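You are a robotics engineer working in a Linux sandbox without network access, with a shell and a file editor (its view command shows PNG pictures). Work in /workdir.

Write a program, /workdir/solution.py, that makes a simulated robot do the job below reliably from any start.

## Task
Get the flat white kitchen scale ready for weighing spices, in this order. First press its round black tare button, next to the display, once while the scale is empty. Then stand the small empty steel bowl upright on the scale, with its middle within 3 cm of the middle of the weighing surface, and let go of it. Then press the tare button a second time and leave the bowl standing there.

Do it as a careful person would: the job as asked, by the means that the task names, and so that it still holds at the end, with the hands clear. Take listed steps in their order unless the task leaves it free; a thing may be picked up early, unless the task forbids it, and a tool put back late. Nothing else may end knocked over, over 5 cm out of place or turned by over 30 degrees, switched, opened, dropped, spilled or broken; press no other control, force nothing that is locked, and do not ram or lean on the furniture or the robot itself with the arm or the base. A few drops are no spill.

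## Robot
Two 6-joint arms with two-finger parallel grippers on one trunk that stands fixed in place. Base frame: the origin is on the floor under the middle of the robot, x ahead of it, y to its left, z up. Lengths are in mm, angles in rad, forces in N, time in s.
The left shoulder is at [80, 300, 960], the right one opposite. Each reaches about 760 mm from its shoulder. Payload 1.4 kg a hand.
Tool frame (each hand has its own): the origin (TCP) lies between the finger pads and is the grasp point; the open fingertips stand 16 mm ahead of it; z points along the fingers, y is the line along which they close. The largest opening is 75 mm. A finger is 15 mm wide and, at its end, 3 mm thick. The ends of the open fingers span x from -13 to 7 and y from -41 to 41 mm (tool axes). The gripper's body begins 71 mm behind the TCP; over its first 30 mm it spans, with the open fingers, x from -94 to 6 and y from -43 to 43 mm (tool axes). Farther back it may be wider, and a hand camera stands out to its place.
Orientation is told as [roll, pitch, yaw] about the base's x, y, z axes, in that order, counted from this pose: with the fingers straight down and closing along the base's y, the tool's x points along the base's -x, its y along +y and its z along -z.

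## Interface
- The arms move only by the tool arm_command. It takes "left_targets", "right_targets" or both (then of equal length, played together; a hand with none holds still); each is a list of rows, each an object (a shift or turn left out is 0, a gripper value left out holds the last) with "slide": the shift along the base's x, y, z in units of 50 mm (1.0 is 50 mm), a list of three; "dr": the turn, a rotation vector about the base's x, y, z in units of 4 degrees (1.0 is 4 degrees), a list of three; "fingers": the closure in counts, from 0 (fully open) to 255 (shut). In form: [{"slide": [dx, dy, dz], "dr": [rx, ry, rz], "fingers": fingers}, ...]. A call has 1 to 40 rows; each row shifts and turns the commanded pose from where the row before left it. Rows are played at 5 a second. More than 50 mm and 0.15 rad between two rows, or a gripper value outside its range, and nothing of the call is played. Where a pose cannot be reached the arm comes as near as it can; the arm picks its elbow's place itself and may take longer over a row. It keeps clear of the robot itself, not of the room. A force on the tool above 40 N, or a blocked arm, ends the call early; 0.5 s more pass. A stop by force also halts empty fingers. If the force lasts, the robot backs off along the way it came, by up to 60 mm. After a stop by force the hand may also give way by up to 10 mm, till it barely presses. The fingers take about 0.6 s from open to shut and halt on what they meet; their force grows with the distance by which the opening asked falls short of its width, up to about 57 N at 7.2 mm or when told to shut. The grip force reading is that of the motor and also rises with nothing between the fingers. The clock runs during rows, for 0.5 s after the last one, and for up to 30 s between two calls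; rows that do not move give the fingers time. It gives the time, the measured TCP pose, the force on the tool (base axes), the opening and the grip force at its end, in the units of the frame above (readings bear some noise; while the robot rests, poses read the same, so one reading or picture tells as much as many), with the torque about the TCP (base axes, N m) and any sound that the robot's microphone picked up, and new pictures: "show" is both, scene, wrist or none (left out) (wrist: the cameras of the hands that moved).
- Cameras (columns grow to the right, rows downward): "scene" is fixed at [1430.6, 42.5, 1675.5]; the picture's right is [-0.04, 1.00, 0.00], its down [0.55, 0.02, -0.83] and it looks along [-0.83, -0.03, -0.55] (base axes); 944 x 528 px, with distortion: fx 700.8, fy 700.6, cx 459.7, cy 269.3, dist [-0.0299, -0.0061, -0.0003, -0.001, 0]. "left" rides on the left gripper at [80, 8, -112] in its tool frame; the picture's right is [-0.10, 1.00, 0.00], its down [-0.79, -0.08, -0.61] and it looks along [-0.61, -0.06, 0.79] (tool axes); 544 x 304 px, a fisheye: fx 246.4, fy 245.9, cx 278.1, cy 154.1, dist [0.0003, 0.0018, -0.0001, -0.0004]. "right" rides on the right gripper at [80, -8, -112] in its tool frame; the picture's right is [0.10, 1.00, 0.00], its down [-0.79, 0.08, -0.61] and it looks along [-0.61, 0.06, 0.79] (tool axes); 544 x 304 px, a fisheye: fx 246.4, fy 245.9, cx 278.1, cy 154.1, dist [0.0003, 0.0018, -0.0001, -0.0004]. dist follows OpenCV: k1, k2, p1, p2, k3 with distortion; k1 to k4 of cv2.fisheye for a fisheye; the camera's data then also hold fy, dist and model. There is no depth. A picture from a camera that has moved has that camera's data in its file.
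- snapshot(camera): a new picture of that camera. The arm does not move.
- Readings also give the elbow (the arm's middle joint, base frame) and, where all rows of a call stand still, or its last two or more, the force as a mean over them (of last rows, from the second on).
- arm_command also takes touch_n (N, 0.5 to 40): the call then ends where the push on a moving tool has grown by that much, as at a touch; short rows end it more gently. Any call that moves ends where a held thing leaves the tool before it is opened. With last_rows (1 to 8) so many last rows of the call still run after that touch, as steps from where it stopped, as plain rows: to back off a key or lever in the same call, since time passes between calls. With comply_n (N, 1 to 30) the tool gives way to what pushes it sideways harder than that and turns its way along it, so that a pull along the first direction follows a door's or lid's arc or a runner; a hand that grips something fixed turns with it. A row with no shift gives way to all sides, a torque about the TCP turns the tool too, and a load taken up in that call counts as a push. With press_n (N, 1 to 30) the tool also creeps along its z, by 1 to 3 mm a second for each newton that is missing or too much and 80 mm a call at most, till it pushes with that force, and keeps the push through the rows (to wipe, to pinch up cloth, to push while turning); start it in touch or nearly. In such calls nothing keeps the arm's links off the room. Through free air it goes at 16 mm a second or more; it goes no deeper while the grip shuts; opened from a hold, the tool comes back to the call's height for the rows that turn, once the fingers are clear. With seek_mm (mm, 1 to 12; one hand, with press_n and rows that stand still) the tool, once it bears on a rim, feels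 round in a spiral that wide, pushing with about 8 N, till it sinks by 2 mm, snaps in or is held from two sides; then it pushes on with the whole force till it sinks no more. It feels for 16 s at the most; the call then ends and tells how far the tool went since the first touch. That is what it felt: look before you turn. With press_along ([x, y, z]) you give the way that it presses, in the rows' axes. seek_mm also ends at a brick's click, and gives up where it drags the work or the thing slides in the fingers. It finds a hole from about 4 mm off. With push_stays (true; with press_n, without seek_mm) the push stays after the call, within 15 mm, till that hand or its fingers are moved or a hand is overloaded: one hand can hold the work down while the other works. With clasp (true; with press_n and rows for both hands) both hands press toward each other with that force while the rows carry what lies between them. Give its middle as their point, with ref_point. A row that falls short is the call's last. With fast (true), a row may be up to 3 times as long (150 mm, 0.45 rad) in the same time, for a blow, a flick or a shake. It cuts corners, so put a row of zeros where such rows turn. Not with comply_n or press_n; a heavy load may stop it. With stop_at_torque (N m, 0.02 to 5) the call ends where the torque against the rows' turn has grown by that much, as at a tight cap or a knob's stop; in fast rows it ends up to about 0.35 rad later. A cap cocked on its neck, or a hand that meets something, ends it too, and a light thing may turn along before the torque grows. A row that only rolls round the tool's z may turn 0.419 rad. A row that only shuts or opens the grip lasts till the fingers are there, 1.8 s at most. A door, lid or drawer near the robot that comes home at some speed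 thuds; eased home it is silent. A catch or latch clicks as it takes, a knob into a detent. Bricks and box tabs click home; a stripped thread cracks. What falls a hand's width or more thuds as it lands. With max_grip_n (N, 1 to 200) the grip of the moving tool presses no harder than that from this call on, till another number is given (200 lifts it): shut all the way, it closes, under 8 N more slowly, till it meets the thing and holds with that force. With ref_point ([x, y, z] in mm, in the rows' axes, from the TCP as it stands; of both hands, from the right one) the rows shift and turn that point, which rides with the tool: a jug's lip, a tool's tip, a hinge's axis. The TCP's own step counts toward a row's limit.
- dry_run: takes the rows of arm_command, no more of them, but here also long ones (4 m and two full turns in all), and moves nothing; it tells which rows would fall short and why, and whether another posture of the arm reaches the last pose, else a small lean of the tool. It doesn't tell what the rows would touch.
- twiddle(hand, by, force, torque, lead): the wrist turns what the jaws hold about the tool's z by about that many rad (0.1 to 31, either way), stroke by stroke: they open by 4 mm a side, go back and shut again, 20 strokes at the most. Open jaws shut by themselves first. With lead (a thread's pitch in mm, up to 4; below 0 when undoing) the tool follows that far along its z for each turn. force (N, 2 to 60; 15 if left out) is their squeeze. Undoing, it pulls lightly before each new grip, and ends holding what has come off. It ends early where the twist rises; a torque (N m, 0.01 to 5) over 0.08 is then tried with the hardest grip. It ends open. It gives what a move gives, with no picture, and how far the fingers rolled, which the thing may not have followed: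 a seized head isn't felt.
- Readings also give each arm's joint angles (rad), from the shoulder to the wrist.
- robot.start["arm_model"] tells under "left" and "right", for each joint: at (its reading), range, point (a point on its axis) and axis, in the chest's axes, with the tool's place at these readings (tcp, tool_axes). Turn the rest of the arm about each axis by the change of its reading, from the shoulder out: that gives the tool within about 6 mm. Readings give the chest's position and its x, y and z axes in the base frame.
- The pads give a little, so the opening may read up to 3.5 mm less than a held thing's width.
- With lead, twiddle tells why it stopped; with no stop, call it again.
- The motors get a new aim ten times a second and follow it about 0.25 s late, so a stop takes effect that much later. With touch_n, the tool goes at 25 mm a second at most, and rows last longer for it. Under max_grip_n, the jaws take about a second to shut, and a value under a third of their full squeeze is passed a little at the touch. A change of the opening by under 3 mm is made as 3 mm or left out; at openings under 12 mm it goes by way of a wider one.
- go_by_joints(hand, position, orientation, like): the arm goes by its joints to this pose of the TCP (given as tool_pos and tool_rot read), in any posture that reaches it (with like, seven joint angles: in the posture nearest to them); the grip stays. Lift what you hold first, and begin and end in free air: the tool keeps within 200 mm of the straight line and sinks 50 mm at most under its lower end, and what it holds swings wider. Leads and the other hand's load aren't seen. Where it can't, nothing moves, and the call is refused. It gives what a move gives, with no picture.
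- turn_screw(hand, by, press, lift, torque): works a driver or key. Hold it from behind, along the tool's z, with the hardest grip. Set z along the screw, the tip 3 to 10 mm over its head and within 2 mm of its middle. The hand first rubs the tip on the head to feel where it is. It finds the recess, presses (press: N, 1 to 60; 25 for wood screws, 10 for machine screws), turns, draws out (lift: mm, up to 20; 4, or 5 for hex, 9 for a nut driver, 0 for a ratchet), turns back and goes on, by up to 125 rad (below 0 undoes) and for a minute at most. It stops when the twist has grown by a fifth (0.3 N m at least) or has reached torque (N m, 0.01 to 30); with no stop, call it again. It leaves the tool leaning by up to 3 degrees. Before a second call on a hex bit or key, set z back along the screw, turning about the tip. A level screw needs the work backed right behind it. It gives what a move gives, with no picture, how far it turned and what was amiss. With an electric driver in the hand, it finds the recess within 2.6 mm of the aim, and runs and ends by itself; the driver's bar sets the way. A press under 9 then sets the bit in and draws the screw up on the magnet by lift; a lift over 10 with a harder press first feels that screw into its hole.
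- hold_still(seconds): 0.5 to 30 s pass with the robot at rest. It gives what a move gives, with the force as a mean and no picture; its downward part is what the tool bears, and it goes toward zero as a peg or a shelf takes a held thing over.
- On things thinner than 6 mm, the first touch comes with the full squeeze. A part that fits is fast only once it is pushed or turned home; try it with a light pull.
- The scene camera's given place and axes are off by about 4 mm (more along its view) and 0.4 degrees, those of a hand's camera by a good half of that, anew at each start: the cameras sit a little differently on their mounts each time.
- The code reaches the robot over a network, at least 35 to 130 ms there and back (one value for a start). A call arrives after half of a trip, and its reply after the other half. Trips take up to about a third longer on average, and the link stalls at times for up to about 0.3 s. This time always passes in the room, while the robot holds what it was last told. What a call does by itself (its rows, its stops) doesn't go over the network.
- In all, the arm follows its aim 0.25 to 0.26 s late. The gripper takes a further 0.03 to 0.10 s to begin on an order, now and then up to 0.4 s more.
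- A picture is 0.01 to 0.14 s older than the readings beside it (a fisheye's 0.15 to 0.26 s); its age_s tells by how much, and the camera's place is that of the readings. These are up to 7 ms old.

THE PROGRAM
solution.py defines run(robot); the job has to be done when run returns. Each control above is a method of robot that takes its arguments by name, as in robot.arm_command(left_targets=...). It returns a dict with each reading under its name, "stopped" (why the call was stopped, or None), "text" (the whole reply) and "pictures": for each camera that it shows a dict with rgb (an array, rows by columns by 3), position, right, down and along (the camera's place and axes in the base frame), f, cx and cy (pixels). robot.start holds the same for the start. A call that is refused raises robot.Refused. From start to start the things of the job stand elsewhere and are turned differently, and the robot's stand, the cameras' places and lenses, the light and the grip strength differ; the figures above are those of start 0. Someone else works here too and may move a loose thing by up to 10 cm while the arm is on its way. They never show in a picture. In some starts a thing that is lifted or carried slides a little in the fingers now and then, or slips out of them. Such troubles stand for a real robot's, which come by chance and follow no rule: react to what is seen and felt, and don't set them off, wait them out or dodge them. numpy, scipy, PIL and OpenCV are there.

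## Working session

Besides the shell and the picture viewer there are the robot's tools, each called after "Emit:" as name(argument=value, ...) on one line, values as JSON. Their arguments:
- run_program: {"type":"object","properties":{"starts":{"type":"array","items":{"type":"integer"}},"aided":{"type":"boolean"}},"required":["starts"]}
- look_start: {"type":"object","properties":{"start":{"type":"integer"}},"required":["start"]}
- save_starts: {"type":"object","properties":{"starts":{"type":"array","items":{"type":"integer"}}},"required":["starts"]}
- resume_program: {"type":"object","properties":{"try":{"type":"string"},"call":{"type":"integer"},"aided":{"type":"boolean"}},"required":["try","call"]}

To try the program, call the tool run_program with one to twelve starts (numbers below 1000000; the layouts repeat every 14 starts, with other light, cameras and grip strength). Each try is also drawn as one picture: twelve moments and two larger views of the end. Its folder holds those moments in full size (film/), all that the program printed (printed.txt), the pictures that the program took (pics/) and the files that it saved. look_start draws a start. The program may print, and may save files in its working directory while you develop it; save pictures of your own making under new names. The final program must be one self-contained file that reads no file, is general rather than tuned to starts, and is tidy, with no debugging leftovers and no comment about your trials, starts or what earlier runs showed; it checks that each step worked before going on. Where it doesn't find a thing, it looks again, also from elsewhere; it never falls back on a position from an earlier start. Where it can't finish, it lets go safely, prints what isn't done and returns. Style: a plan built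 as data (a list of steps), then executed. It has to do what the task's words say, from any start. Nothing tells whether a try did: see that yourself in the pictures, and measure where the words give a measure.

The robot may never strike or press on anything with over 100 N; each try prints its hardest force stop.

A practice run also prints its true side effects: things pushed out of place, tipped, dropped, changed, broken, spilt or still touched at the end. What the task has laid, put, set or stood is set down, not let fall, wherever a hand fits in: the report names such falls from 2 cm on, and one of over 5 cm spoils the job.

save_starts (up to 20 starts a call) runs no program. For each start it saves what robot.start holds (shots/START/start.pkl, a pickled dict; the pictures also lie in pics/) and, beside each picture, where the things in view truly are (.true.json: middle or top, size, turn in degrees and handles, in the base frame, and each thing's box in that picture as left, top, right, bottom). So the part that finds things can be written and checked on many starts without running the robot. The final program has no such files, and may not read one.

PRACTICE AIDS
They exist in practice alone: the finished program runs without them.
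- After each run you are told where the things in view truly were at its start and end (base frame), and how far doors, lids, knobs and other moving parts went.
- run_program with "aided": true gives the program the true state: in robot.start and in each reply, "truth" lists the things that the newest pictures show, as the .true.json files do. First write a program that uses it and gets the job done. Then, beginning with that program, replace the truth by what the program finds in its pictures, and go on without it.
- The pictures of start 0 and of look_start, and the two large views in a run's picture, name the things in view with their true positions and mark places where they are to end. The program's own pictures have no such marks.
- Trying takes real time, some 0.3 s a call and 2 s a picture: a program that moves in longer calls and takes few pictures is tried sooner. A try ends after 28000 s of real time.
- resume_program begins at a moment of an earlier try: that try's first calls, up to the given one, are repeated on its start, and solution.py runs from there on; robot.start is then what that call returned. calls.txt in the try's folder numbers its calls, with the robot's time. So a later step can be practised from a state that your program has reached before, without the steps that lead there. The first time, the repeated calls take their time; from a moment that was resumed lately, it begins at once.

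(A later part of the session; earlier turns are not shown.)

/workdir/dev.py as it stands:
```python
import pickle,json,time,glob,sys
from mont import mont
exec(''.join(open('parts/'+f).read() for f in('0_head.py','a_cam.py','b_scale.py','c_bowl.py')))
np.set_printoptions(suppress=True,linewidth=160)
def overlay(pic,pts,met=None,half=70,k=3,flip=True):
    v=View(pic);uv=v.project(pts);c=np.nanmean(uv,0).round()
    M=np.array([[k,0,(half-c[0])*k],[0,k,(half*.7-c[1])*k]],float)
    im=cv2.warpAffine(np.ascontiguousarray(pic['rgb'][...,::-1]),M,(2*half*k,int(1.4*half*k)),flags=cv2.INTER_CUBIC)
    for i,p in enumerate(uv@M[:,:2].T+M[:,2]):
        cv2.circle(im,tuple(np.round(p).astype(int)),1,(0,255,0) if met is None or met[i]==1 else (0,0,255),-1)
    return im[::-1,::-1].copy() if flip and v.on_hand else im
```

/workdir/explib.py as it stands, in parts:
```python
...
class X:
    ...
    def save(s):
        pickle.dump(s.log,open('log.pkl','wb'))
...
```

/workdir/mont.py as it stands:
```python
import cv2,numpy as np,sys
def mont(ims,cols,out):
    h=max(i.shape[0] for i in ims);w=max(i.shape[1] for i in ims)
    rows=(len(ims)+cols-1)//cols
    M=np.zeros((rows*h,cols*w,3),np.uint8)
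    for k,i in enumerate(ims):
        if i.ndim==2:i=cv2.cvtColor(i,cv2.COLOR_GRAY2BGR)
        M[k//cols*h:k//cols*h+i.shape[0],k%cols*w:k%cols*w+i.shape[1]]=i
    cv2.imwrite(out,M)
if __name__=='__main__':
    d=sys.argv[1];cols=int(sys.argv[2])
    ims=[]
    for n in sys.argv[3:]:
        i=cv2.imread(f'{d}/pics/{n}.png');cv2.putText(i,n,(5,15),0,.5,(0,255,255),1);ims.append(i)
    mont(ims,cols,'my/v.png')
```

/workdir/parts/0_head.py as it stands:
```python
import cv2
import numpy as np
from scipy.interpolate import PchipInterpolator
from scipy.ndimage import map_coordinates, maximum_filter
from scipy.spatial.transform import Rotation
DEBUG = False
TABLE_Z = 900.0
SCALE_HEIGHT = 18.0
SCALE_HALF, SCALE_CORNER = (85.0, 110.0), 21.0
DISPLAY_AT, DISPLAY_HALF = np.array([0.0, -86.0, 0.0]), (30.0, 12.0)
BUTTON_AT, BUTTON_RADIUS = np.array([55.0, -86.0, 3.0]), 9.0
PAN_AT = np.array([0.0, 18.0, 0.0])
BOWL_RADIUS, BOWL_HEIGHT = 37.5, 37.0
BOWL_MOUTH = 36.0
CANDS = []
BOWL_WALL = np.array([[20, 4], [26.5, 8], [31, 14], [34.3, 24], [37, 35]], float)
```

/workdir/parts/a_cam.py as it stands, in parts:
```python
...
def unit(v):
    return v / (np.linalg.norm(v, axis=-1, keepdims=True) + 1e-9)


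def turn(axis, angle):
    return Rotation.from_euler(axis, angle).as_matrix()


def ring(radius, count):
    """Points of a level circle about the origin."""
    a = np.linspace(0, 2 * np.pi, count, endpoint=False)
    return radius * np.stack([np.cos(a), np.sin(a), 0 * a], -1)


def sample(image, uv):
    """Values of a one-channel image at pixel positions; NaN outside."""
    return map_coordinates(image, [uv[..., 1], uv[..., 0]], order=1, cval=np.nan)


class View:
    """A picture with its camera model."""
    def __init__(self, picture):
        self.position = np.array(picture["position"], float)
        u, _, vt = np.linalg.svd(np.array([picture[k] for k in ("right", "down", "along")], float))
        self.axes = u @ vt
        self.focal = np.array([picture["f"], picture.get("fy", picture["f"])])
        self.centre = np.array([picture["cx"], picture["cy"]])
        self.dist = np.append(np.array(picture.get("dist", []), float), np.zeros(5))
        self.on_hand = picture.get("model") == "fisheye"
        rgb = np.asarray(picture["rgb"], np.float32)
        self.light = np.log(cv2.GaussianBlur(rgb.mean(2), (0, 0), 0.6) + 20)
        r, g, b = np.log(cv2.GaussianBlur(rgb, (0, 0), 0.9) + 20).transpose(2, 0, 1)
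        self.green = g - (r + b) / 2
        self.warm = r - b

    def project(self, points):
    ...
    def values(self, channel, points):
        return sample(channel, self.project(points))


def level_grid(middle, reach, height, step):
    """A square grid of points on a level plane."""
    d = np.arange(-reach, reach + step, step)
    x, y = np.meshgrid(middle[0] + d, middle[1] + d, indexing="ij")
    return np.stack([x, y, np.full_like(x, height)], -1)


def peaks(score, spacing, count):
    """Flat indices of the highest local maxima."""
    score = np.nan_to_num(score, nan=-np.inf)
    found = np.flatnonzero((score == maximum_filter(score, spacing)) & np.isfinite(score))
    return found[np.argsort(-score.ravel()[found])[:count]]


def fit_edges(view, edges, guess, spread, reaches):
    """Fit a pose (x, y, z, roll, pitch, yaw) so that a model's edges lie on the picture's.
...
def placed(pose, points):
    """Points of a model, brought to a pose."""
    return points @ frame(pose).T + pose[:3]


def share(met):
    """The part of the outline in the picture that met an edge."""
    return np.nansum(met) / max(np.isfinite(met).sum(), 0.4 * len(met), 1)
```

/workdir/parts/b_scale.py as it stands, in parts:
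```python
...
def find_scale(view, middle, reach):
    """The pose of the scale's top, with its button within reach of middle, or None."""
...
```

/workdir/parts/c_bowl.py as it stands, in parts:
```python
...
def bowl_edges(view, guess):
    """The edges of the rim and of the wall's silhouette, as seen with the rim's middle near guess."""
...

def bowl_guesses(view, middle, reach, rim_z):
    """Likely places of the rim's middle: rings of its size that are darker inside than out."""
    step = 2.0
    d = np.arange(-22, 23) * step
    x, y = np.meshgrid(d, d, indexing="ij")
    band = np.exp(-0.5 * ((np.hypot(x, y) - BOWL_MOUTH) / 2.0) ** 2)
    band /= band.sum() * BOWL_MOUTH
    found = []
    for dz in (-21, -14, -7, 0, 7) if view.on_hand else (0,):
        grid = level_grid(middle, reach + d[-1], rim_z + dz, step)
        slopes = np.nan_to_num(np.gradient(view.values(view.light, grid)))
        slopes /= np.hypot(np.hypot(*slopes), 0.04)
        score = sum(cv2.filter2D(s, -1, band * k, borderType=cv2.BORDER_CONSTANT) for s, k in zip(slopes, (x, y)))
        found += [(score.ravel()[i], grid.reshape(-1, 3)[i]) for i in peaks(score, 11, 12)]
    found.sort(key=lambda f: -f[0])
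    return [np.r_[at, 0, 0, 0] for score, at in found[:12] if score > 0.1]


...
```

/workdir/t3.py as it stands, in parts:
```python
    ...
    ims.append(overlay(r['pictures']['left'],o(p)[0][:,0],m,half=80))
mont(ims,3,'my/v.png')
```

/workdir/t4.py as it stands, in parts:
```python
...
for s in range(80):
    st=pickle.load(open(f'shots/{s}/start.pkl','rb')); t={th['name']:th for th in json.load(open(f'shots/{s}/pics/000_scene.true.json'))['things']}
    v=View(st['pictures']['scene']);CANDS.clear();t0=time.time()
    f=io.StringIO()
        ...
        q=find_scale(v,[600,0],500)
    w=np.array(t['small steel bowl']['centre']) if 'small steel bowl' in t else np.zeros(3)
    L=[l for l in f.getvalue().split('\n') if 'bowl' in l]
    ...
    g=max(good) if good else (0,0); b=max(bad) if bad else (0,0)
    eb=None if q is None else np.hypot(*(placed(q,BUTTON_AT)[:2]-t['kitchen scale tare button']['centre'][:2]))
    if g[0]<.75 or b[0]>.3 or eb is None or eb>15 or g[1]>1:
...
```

```bash
cd /workdir; cat > t5.py <<'E'
exec(open('dev.py').read())
ims=[];data=[]
for s in range(80):
    st=pickle.load(open(f'shots/{s}/start.pkl','rb')); t={th['name']:th for th in json.load(open(f'shots/{s}/pics/000_scene.true.json'))['things']}
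    v=View(st['pictures']['scene'])
    q=find_scale(v,[600,0],500); b=placed(q,BUTTON_AT); b=v.position+(b-v.position)*(921-v.position[2])/(b[2]-v.position[2])
    w=np.array(t['small steel bowl']['centre'])+b-t['kitchen scale tare button']['handles'][0]; w[2]=937
    e=v.position-w; a=np.arctan2(e[1],e[0]); el=np.degrees(np.arctan2(e[2],np.hypot(*e[:2])))
    g=level_grid([0,0],60,0,1.)@turn('z',a).T+w
    uv=v.project(g).astype(np.float32)
    im=cv2.remap(st['pictures']['scene']['rgb'][...,::-1].copy(),uv[...,0],uv[...,1],cv2.INTER_CUBIC)
    cv2.putText(im,f'{s} {el:.0f}',(2,10),0,.4,(0,255,255),1)
    ims.append((el,im));data.append((s,w))
pickle.dump(data,open('my/bowl_scene.pkl','wb'))
ims.sort(key=lambda x:x[0])
mont([i for e,i in ims[:78]],13,'my/v.png')
E
python3 t5.py
```

```text
(no output)
```

View /workdir/my/v.png

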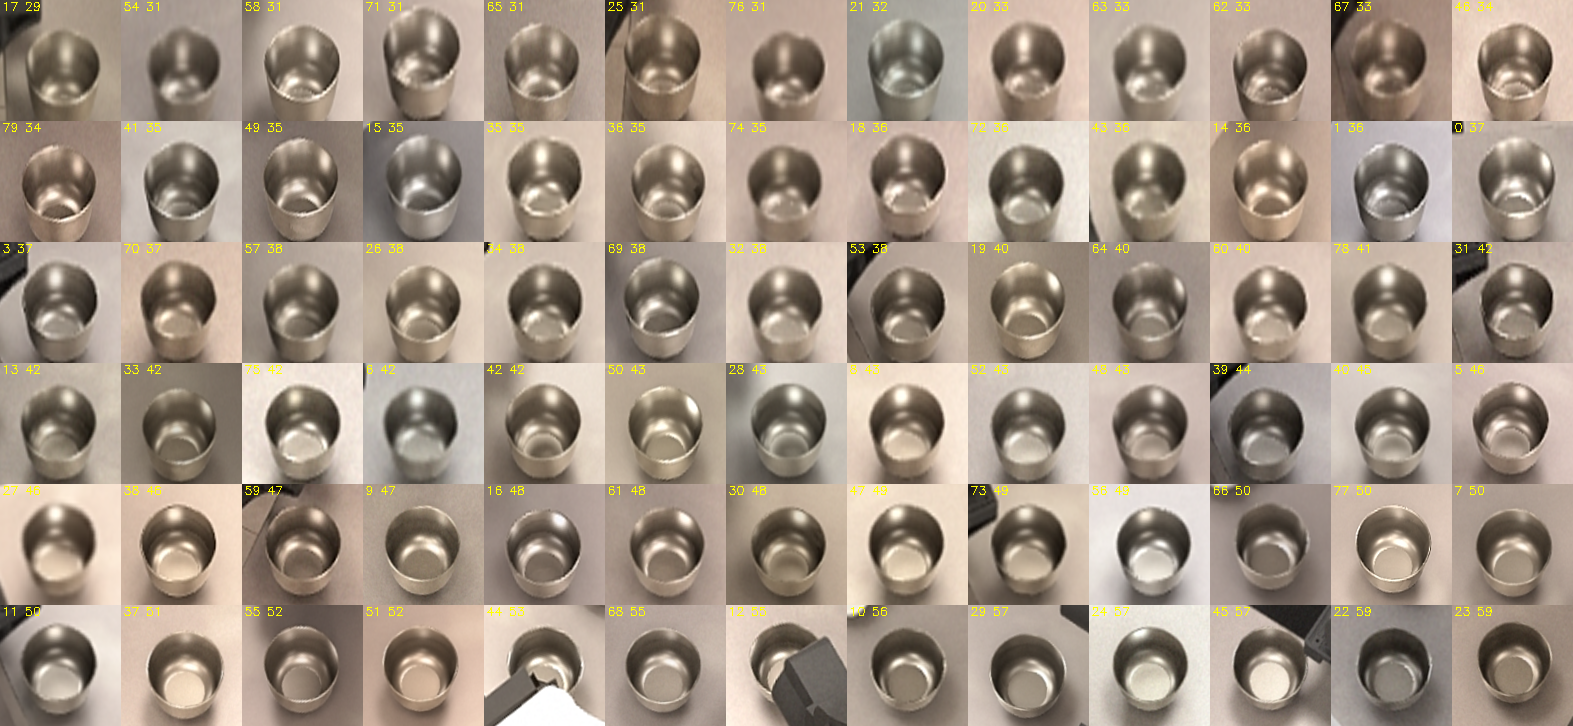

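```bash
cd /workdir; cat > t6.py <<'E'
exec(open('dev.py').read())
data=pickle.load(open('my/bowl_scene.pkl','rb'));C=[];out=[]
for s,w in data:
    if s in(44,12,45,4): continue
    st=pickle.load(open(f'shots/{s}/start.pkl','rb'));v=View(st['pictures']['scene'])
    best=None
    for d in [(0,0),(7,0),(-7,0),(0,7),(0,-7)]:
        g=np.r_[w+[*d,0],0,0,0];E=bowl_edges(v,g)
        p,m=fit_edges(v,E,g,np.array([15,15,1,.007,.007,1e-4]),(4,3,2,2))
        if best is None or share(m)>best[0]: best=(share(m),p)
    w=best[1][:3]
    e=v.position-w; a=np.arctan2(e[1],e[0]); el=np.degrees(np.arctan2(e[2],np.hypot(*e[:2])))
    g=level_grid([0,0],66,0,1.)@turn('z',a).T+w
    L=v.values(v.light,g);r=np.linalg.norm(level_grid([0,0],66,0,1.),axis=-1)
    L-=np.nanmedian(L[(r>42)&(r<55)]);C.append((el,L));out.append((s,w))
pickle.dump(out,open('my/bowl_scene2.pkl','wb'))
for lo,hi in((28,37),(40,48),(50,65)):
    A=np.array([L for e,L in C if lo<e<hi]);m=np.nanmedian(A,0);m=(m+m[:,::-1])/2;sd=np.nanstd(A,0)
    print(lo,hi,len(A))
    for i in range(18,133,8): print('%4d'%(i-66),' '.join('%3d'%x for x in np.round(m[i,66::6][:10]*10)),' | ',' '.join('%d'%x for x in np.round(sd[i,66::6][:10]*10)))
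E
python3 t6.py
```

```text
28 37 27
 -48   0   0   0   0   0   0   0   0   0   0  |  1 1 1 1 1 1 1 1 1 1
 -40   0   0   0   0   0   0   0   0   0   0  |  1 1 1 1 1 1 1 1 1 1
 -32  -1  -2  -1   0   0   0   0   0   0   0  |  2 1 1 1 1 1 1 1 1 1
 -24  -1  -1  -2  -2  -2   0   0   0   0   0  |  2 2 3 3 3 1 1 1 1 1
 -16  -2  -2  -2  -4  -4  -4   0   0   0   0  |  2 3 4 4 4 3 1 1 1 1
  -8  -4  -4  -5  -6  -6  -6  -3   0   0   0  |  3 3 3 3 3 3 1 1 1 1
   0  -3  -3  -5  -7  -7  -7  -5   0   0   0  |  2 2 3 2 2 2 2 1 1 1
   8  -4  -3  -3  -7  -8  -9  -4   0   0   0  |  3 2 2 3 2 2 1 1 1 1
  16  -2  -1   0  -3  -7  -9  -1   0   0   0  |  2 2 3 2 3 2 1 1 1 1
  24  -2  -2  -1  -1  -5  -2   0   0   0   0  |  1 1 3 3 2 1 1 1 1 1
  32  -3  -3  -2   0  -2  -2   0   0   0   0  |  1 1 2 2 1 1 1 1 1 1
  40  -2  -2  -2  -2  -3  -2   0   0   0   0  |  2 2 2 2 1 1 1 1 1 1
  48  -4  -3  -3  -3  -3  -1  -1   0   0   0  |  2 2 2 2 1 1 1 1 1 1
  56  -4  -3  -3  -3  -3  -2  -1   0   0   0  |  2 2 2 2 1 1 1 1 1 1
  64  -6  -6  -6  -5  -4  -2  -1   0   0   0  |  2 2 3 2 1 1 1 1 1 1
40 48 21
 -48   0   0   0   0   0   0   0   0   0   0  |  1 1 1 1 1 1 1 1 1 1
 -40   0   0   0   0   0   0   0   0   0   0  |  1 1 1 1 1 1 1 1 1 1
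 -32  -1  -1  -2  -1   0   0   0   0   0   0  |  2 2 2 1 1 1 1 1 1 1
 -24  -1  -1  -3  -5  -5  -1   0   0   0   0  |  3 3 4 4 3 1 1 1 1 1
 -16  -5  -5  -6  -7  -7  -6   0   0   0   0  |  2 2 2 2 4 4 1 1 1 1
  -8  -4  -4  -7  -9  -9  -9  -3   0   0   0  |  2 2 3 2 2 3 1 1 1 1
   0  -5  -5  -5  -8 -10 -11  -6   0   0   0  |  3 3 3 3 2 2 2 1 1 1
   8  -2  -2   0  -3  -9 -12  -4   0   0   0  |  2 2 3 3 3 2 2 1 1 1
  16  -2  -2  -1  -2  -6 -11  -1   0   0   0  |  1 1 2 2 3 2 1 1 1 1
  24  -2  -2  -2  -1  -5  -3   0   0   0   0  |  1 1 1 1 2 2 1 1 1 1
  32  -1  -1  -1  -1  -3  -2  -1   0   0   0  |  1 1 1 1 1 1 1 1 1 1
  40  -3  -3  -3  -3  -3  -2  -1   0   0   0  |  1 2 2 1 1 1 1 1 1 1
  48  -4  -4  -4  -4  -4  -2  -1   0   0   0  |  2 2 2 1 1 1 1 1 1 1
  56  -7  -7  -7  -6  -5  -2  -1   0   0   0  |  1 2 2 2 1 1 1 1 1 1
  64  -7  -7  -6  -5  -4  -3  -1   0   0   0  |  2 2 2 2 1 1 1 1 1 1
50 65 12
 -48   0   0   0   0   0   0   0   0   0   0  |  1 1 1 1 1 1 1 1 2 3
 -40   0   0   0   0   0   0   0   0   0   0  |  1 1 1 1 1 1 1 1 1 1
 -32  -3  -4  -3  -1   0   0   0   0   0   0  |  3 3 2 1 1 1 1 1 1 1
 -24  -7  -7  -7  -6  -5   0   0   0   0   0  |  3 2 2 2 1 1 1 1 1 1
 -16  -8  -8  -8  -8  -8  -7   0   0   0   0  |  2 2 2 2 2 3 1 1 1 1
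  -8  -1  -1  -3  -8  -9  -9  -2   0   0   1  |  3 3 3 2 2 2 3 1 1 1
   0  -1   0   1  -1  -7 -10  -5   0   0   1  |  2 2 2 3 3 2 2 1 1 1
   8  -1  -1  -1  -1  -4 -10  -3   0   0   1  |  1 1 1 3 3 2 2 1 1 1
  16   0   0  -1   0  -3 -10  -1   0   0   1  |  1 1 1 0 3 2 1 1 1 1
  24   0   0   0  -1  -5  -2  -1   0   0   1  |  1 1 1 1 1 2 2 2 1 1
  32   0   0  -1   0  -2  -1  -1   0   0   0  |  1 1 1 2 2 2 2 2 1 1
  40  -2  -2  -2  -3  -3  -1   0   0   0   0  |  2 2 2 2 2 2 2 2 1 1
  48  -5  -5  -4  -4  -2  -1   0   0   0   1  |  2 2 2 2 2 2 2 2 1 1
  56  -4  -4  -3  -2  -2   0   0   0   0   1  |  2 2 2 2 2 2 2 1 1 2
  64  -2  -2  -2  -1  -1   0   0   0   0   0  |  2 2 2 2 2 3 4 2 2 3
```

```bash
cd /workdir; python3 - <<'E'
s=open('parts/c_bowl.py').read()
a=s.index('def bowl_guesses')
s=s[:a]+'''BOWL_PATCH = np.vstack([ring(r, n) for r, n in ((6, 4), (14, 10), (22, 16), (30, 26), (43, 28), (53, 24))])[:, :2]


def bowl_likeness(view, places):
    """How well the shading at these places of the rim's middle matches that of the empty steel bowl.

    Seen through its mouth, the wall is dark, most of all at the sides, and the floor is light.
    """
    eye = view.position - places
    toward = unit(eye * [1, 1, 0])
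    near, side = BOWL_PATCH.T
    points = places[:, None] + near[:, None] * toward[:, None] + side[:, None] * np.cross([0, 0, 1], toward)[:, None]
    light = view.values(view.light, points)
    floor = 27 * np.hypot(eye[:, :1], eye[:, 1:2]) / np.maximum(eye[:, 2:], 1)
    wall = np.clip((np.hypot(near - floor, 1.15 * side) - 22) / 10, 0, 1)
    darkness = (0.5 + 0.5 * (side / 30) ** 2) * np.clip(1.1 + near / 70, 0, 1)
    shade = np.where(np.hypot(near, side) < BOWL_MOUTH, -0.12 - wall * darkness,
                     -0.3 * ((near > 0) & (np.abs(side) < 32)))
    seen = np.isfinite(light)
    count = seen.sum(1, keepdims=True) + 1e-9
    light, shade = [np.where(seen, a - np.where(seen, a, 0).sum(1, keepdims=True) / count, 0) for a in (light, shade)]
    match = (light * shade).sum(1) / np.sqrt(((light ** 2).sum(1) + 1.0) * (shade ** 2).sum(1) + 1e-9)
    return match * (seen.mean(1) > 0.6)


def steel_tint(view, pose):
    """From 0 to 1, how near the colour within the rim is to that of steel on this worktop."""
    inside = placed(pose, np.vstack([ring(r, r) for r in (6, 14, 22, 30)]))
    around = placed(pose, ring(52, 36))
    tint = [np.median(np.nan_to_num(view.values(c, inside) - np.median(np.nan_to_num(view.values(c, around)))))
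            for c in (view.green, view.warm)]
    return float(np.prod(np.clip([(0.1 - abs(tint[0] - 0.01)) / 0.04, (0.25 - abs(tint[1] - 0.06)) / 0.1], 0, 1)))


def find_bowl(view, middle, reach, rim_z):
    """The pose of the rim's middle of the upright bowl within reach of middle, or None."""
    guesses = []
    for dz in (-21, -14, -7, 0, 7) if view.on_hand else (0,):
        grid = level_grid(middle, reach, rim_z + dz, 5.0)
        score = np.array([bowl_likeness(view, row) for row in grid])
        guesses += [(score.ravel()[i], grid.reshape(-1, 3)[i]) for i in peaks(score, 7, 6)]
    spread = np.array([15, 15, 10, 0.04, 0.04, 1e-4] if view.on_hand else [15, 15, 1, 0.007, 0.007, 1e-4])
    best, best_merit = None, 0.4
    for _, at in sorted(guesses, key=lambda g: -g[0])[:6]:
        guess = np.r_[at, 0, 0, 0]
        edges = bowl_edges(view, guess)
        pose, met = fit_edges(view, edges, guess, spread, (8, 6, 4, 3, 2) if view.on_hand else (3, 2, 2))
        merit = bowl_likeness(view, pose[None, :3])[0] * steel_tint(view, pose) * min(1, 0.4 + share(met))
        if DEBUG: print('   bowl', pose[:3].round(1), np.round([_, bowl_likeness(view, pose[None, :3])[0], steel_tint(view, pose), share(met), merit],2)); CANDS.append((merit,pose))
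        if merit > best_merit:
            best, best_merit = pose, merit
    return best


'''
open('parts/c_bowl.py','w').write(s)
E
cat > t4.py <<'E'
exec(open('dev.py').read())
import io,contextlib
DEBUG=True;G=[];B=[]
for s,w in pickle.load(open('my/bowl_scene.pkl','rb')):
    st=pickle.load(open(f'shots/{s}/start.pkl','rb'))
    v=View(st['pictures']['scene']);CANDS.clear();t0=time.time()
    f=io.StringIO()
    with contextlib.redirect_stdout(f):
        p=find_bowl(v,[600,50],450,937)
    L=[l for l in f.getvalue().split('\n') if 'bowl' in l]
    good=[(m,i) for i,(m,c) in enumerate(CANDS) if np.hypot(*(c[:2]-w[:2]))<20]; bad=[(m,i) for i,(m,c) in enumerate(CANDS) if np.hypot(*(c[:2]-w[:2]))>=20]
    G.append((max(good)[0],s,L[max(good)[1]]) if good else (0,s,'')); B.append((max(bad)[0],s,L[max(bad)[1]]))
print(time.time()-t0,'median',np.median([g[0] for g in G]))
for g in sorted(G)[:9]: print('G',g[1],g[2])
for g in sorted(B)[::-1][:7]: print('B',g[1],g[2])
log=pickle.load(open('runs/004_start0/log.pkl','rb'));DEBUG=False
for tag,r in log[2:7]+log[-1:]:
    v=View(r['pictures']['left']);t0=time.time();p=find_bowl(v,[450,122] if tag!='up' else [600,-72],130,937)
    print(tag,p if p is None else (p.round(2),bowl_likeness(v,p[None,:3])),time.time()-t0)
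E
python3 t4.py
```

```text
0.7276425361633301 median 0.7874481084769389
G 15 
G 17 
G 49 
G 67 
G 14    bowl [449.4 121.5 937.1] [0.51 0.43 1.   0.78 0.43]
G 19    bowl [507.6 151.9 937. ] [0.53 0.45 1.   0.63 0.45]
G 12    bowl [517.7 260.3 937. ] [0.55 0.52 1.   0.47 0.45]
G 16    bowl [499.5 144.4 937. ] [0.63 0.61 1.   0.36 0.46]
G 50    bowl [421.3  78.8 937. ] [0.68 0.63 1.   0.34 0.47]
B 67    bowl [838.6  70.2 937. ] [0.67 0.65 1.   0.57 0.63]
B 54    bowl [812.8  96.8 937. ] [0.73 0.72 1.   0.48 0.63]
B 70    bowl [825.3  22.5 937. ] [0.66 0.66 1.   0.55 0.63]
B 63    bowl [821.7  12.9 937. ] [0.66 0.65 1.   0.49 0.58]
B 72    bowl [821.2  88.7 937. ] [0.69 0.68 1.   0.43 0.57]
B 39    bowl [828.3  92.1 937. ] [0.64 0.63 1.   0.5  0.56]
B 53    bowl [804.7  66.4 937. ] [0.66 0.65 1.   0.46 0.56]
look (array([452.63, 121.74, 922.16,   0.01,  -0.01,   0.  ]), array([0.83962048])) 0.4312458038330078
look2 (array([458.69, 122.15, 924.82,   0.  ,   0.  ,   0.  ]), array([0.84250179])) 0.41554737091064453
bh (array([461.52, 115.54, 923.55,  -0.01,   0.02,   0.  ]), array([0.65229944])) 0.41463637351989746
bh2 None 0.4336397647857666
bh3 (array([576.66,  97.  , 935.77,  -0.02,   0.02,  -0.  ]), array([0.4997419])) 0.44713544845581055
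up (array([626.28, -84.1 , 932.64,  -0.03,   0.02,  -0.  ]), array([0.60293635])) 0.4288349151611328
```

```bash
cd /workdir; python3 - <<'E'
s=open('parts/a_cam.py').read()
s=s.replace('''        r, g, b =''','''        self.busy = cv2.GaussianBlur(np.hypot(*np.gradient(self.light)), (0, 0), 0.8)
        r, g, b =''')
open('parts/a_cam.py','w').write(s)
E
cat > t7.py <<'E'
exec(open('dev.py').read())
def feats(view,places):
    eye = view.position - places
    toward = unit(eye * [1, 1, 0])
    near, side = BOWL_PATCH.T
    points = places[:, None] + near[:, None] * toward[:, None] + side[:, None] * np.cross([0, 0, 1], toward)[:, None]
    uv=view.project(points)
    busy=np.log(sample(view.busy,uv)+.01); light=sample(view.light,uv)
    r=np.hypot(near,side); ins=r<36; out=~ins&~((near>0)&(np.abs(side)<34))
    return np.stack([bowl_likeness(view,places),np.nanmean(busy[:,ins],1)-np.nanmean(busy[:,out],1),np.nanmean(np.abs(light[:,out]-np.nanmedian(light[:,out],1)[:,None]),1)],1)
import warnings;warnings.simplefilter('ignore')
rows=[]
for s,w in pickle.load(open('my/bowl_scene.pkl','rb')):
    st=pickle.load(open(f'shots/{s}/start.pkl','rb'))
    v=View(st['pictures']['scene'])
    grid=level_grid([600,50],450,937,5.)
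    F=np.array([feats(v,row) for row in grid]); score=F[...,0]+.5*F[...,1]
    for i in peaks(score,7,10):
        g=np.r_[grid.reshape(-1,3)[i],0,0,0];E=bowl_edges(v,g)
        p,m=fit_edges(v,E,g,np.array([4,4,1,.007,.007,1e-4]),(3,2,2))
        d=np.hypot(*(p[:2]-w[:2]))
        rows.append([s,d,*F.reshape(-1,3)[i],*feats(v,p[None,:3])[0],share(m[E[2]>0]),share(m[E[2]==0]),steel_tint(v,p),*p[:2]])
R=np.array(rows);np.save('my/feat.npy',R)
pos=np.array([R[(R[:,0]==s)&(R[:,1]<20)][0] for s in range(80) if ((R[:,0]==s)&(R[:,1]<20)).any()]);neg=R[(R[:,1]>30)&(R[:,10]>.3)]
print('missing',[s for s in range(80) if s not in pos[:,0]])
print('pos',np.percentile(pos[:,2:11],[0,5,25,50,95],axis=0).round(2));print('neg',np.nanpercentile(neg[:,2:11],[5,50,95,99,100],axis=0).round(2))
sc=lambda A:A[:,2]+.5*A[:,3]
print(pos[np.argsort(sc(pos))[:6]].round(2));print(neg[np.argsort(-sc(neg))[:6]].round(2))
E
python3 t7.py
```

```text
missing []
pos [[0.3  0.54 0.01 0.33 0.53 0.01 0.08 0.4  1.  ]
 [0.48 1.12 0.02 0.5  1.01 0.02 0.17 0.5  1.  ]
 [0.62 1.36 0.02 0.63 1.28 0.02 0.67 0.61 1.  ]
 [0.77 1.57 0.05 0.8  1.48 0.05 0.75 0.71 1.  ]
 [0.89 1.83 0.19 0.9  1.76 0.21 0.92 0.9  1.  ]]
neg [[0.   0.44 0.02 0.   0.39 0.02 0.05 0.   1.  ]
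 [0.41 1.01 0.12 0.41 0.94 0.11 0.23 0.25 1.  ]
 [0.62 1.63 0.47 0.61 1.54 0.46 0.52 0.56 1.  ]
 [0.67 2.26 0.51 0.65 2.2  0.51 0.62 0.67 1.  ]
 [0.73 2.85 0.59 0.72 2.87 0.59 0.67 0.87 1.  ]]
[[ 45.     5.28   0.53   0.54   0.28   0.54   0.53   0.28   0.27   0.75   1.   410.09 200.66]
 [ 59.     1.33   0.54   1.01   0.22   0.54   0.98   0.22   0.81   0.66   1.   409.26 209.93]
 [ 25.     5.96   0.66   0.82   0.17   0.59   0.76   0.22   0.77   0.58   1.   388.58 213.01]
 [ 49.     3.19   0.43   1.28   0.06   0.34   1.38   0.04   0.71   0.71   1.   530.79 251.46]
 [ 15.     8.41   0.3    1.56   0.11   0.33   1.45   0.12   0.67   0.61   1.   467.95 330.79]
 [ 55.     6.34   0.52   1.14   0.19   0.52   1.19   0.18   0.08   0.8    1.   475.47 286.77]]
[[  26.    533.24    0.61    1.87    0.01    0.55    1.8     0.01    0.34    0.48    1.    999.    493.2 ]
 [  77.    507.06    0.      2.85    0.01    0.      2.87    0.01    0.      0.      1.   1020.18   70.03]
 [   5.    429.02    0.59    1.52    0.07    0.6     1.46    0.07    0.25    0.11    1.    156.04  409.27]
 [  24.    383.49    0.      2.69    0.34    0.      2.58    0.35    0.05    0.      1.    414.68 -350.33]
 [  18.    381.16    0.62    1.41    0.11    0.64    1.08    0.11    0.52    0.17    1.    228.64  433.19]
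 [  42.    394.87    0.67    1.27    0.13    0.66    1.17    0.13    0.33    0.17    1.    186.45  411.81]]
```

```bash
cd /workdir; sed -i 's/np.array(\[4,4,1,.007,.007,1e-4\]),(3,2,2)/np.array([15,15,1,.007,.007,1e-4]),(5,4,3,2,2)/; s/score=F\[...,0\]+.5\*F\[...,1\]/score=(F[...,0]+.4*np.minimum(F[...,1],1.6))*(F[...,0]>.1)/' t7.py; python3 t7.py >/dev/null; python3 - <<'E'
import numpy as np
from scipy.optimize import minimize
np.set_printoptions(suppress=True,linewidth=160)
R=np.nan_to_num(np.load('my/feat.npy'))
X=np.c_[R[:,5],np.minimum(R[:,6],1.6),R[:,7],R[:,8],R[:,9]]
pi=[];
for s in range(80):
    i=np.flatnonzero((R[:,0]==s)&(R[:,1]<20))
    if len(i): pi.append(i[np.argmax(X[i,3])])
    else: print('missing',s)
ni=np.flatnonzero((R[:,1]>30)&(R[:,10]>.3))
f=lambda w:np.logaddexp(0,-(X[pi]@w[:-1]+w[-1])).sum()*4+np.logaddexp(0,X[ni]@w[:-1]+w[-1]).sum()+.02*(w[:-1]**2).sum()
w=minimize(f,np.zeros(6)).x;print(w.round(2))
for W in (w[:-1]/w[0],np.array([1,.5,0,1,.5])):
    S=X@W;pi=np.array(pi)
    print(W.round(2),'pos',[(int(R[i,0]),round(float(S[i]),2)) for i in pi[np.argsort(S[pi])[:8]]],np.median(S[pi]))
    print('neg',[(int(R[i,0]),round(float(S[i]),2)) for i in ni[np.argsort(-S[ni])[:8]]])
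print(R[pi[np.argsort(S[pi])[:5]]].round(2));print(R[ni[np.argsort(-S[ni])[:4]]].round(2))
E
```

```text
[  6.31   5.88  -1.98  17.48   4.72 -21.9 ]
[ 1.    0.93 -0.31  2.77  0.75] pos [(12, 3.35), (45, 3.52), (25, 3.75), (67, 3.84), (49, 4.0), (17, 4.01), (37, 4.04), (15, 4.05)] 4.75529323243161
neg [(32, 3.6), (6, 3.49), (38, 3.48), (0, 3.32), (60, 3.31), (25, 3.29), (34, 3.27), (54, 3.25)]
[1.  0.5 0.  1.  0.5] pos [(12, 1.81), (45, 1.83), (25, 2.0), (15, 2.06), (49, 2.06), (67, 2.07), (17, 2.15), (19, 2.17)] 2.596358650819803
neg [(32, 1.95), (38, 1.9), (6, 1.89), (34, 1.85), (60, 1.83), (25, 1.8), (26, 1.79), (54, 1.77)]
[[ 12.     5.7    0.5    1.57   0.15   0.52   1.15   0.17   0.58   0.27   1.   517.45 260.36]
 [ 45.     1.03   0.53   0.54   0.28   0.49   0.37   0.42   0.85   0.61   1.   405.04 202.34]
 [ 25.     6.85   0.66   0.82   0.17   0.57   0.75   0.22   0.77   0.56   1.   388.39 213.9 ]
 [ 15.     6.83   0.41   1.3    0.14   0.33   1.43   0.12   0.71   0.61   1.   468.94 329.56]
 [ 49.     3.97   0.43   1.28   0.06   0.35   1.39   0.04   0.67   0.71   1.   530.01 252.06]]
[[  32.    447.08    0.51    1.31    0.36    0.52    0.96    0.37    0.69    0.53    1.    991.61  405.48]
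 [  38.    673.61    0.53    1.1     0.41    0.54    0.85    0.42    0.69    0.5     1.   1003.37  408.38]
 [   6.    479.48    0.45    1.39    0.33    0.51    0.94    0.35    0.67    0.5     1.    987.7   454.  ]
 [  34.    486.67    0.47    1.39    0.39    0.48    1.23    0.37    0.5     0.5     1.    996.91  452.56]]
```

```bash
cd /workdir; cat > t8.py <<'E'
exec(open('dev.py').read())
D=np.diag([-1.,1,-1])
def tip_pixel(view,uv,body):
    x0,y0=np.round(uv).astype(int)-[22,18]
    w=view.light[y0:y0+50,x0:x0+45]
    w=cv2.resize(w,None,fx=4,fy=4,interpolation=cv2.INTER_LINEAR)
    dark=np.percentile(w[-40:],15); back=np.median(w[:50])
    m=(np.exp(w)<(np.exp(dark)+np.exp(back))/2).astype(np.uint8)
    n,lab=cv2.connectedComponents(m)
    k=np.bincount(lab[-1][lab[-1]>0]).argmax()
    ys,xs=np.nonzero(lab==k);top=ys<=ys.min()+4
    return np.array([x0+(xs[top].mean()+.5)/4-.5,y0+(ys.min()+.5)/4-.5]),back-dark
for h in('left','right'):
    A=[]
    for s in range(80):
        st=pickle.load(open(f'shots/{s}/start.pkl','rb'));v=View(st['pictures'][h])
        P=np.array(st[h+'_tool_pos']);R=Rotation.from_euler('xyz',st[h+'_tool_rot']).as_matrix()@D
        row=[]
        for sg in(-1,1):
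            uv=v.project(P+R@[7,sg*39,16]);t,c=tip_pixel(v,uv,None);row+=[*(t-uv)]
        A.append(row+[c,*((v.position-P)@R),v.focal[0]])
    A=np.array(A);print(h,np.percentile(A,[5,16,50,84,95],axis=0).round(1))
    ok=(np.abs(A[:,:4]-np.median(A[:,:4],0))<13).all(1);print(ok.sum(),np.std(A[ok,0]+A[ok,2])/2,np.std(A[ok,0]-A[ok,2]),np.std(A[ok,1]+A[ok,3])/2,np.std(A[ok,1]-A[ok,3]))
E
python3 t8.py
```

```text
left [[  -7.3   -1.4  -20.7  -18.8    0.5   78.8    7.  -112.6  246.4]
 [  -4.3   -0.3  -14.8  -18.5    0.8   78.9    7.1 -112.5  246.4]
 [  -1.2    2.2    1.8   -4.3    0.9   79.5    7.8 -112.4  246.4]
 [   1.6    5.    15.1    2.7    0.9   80.1    8.4 -112.2  246.4]
 [   3.5    6.6   18.5    5.9    1.3   80.3    8.6 -112.   246.4]]
39 3.312252109859772 5.188405342473117 2.9442743863400924 3.637559510641077
right [[  -7.1   -3.5   -4.   -18.5    0.1   78.    -9.2 -112.1  246.4]
 [  -4.5   -1.6   -3.2   -3.     0.2   78.3   -8.9 -112.   246.4]
 [  -0.8    1.1   -0.5    0.8    0.2   79.5   -7.6 -111.9  246.4]
 [   1.4    4.4    6.2    4.4    0.3   80.8   -6.6 -111.7  246.4]
 [   3.1    5.7   13.3   19.3    0.3   81.1   -6.4 -111.6  246.4]]
67 3.029775802986415 2.894486836682811 2.804225493355306 2.060375065051329
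```

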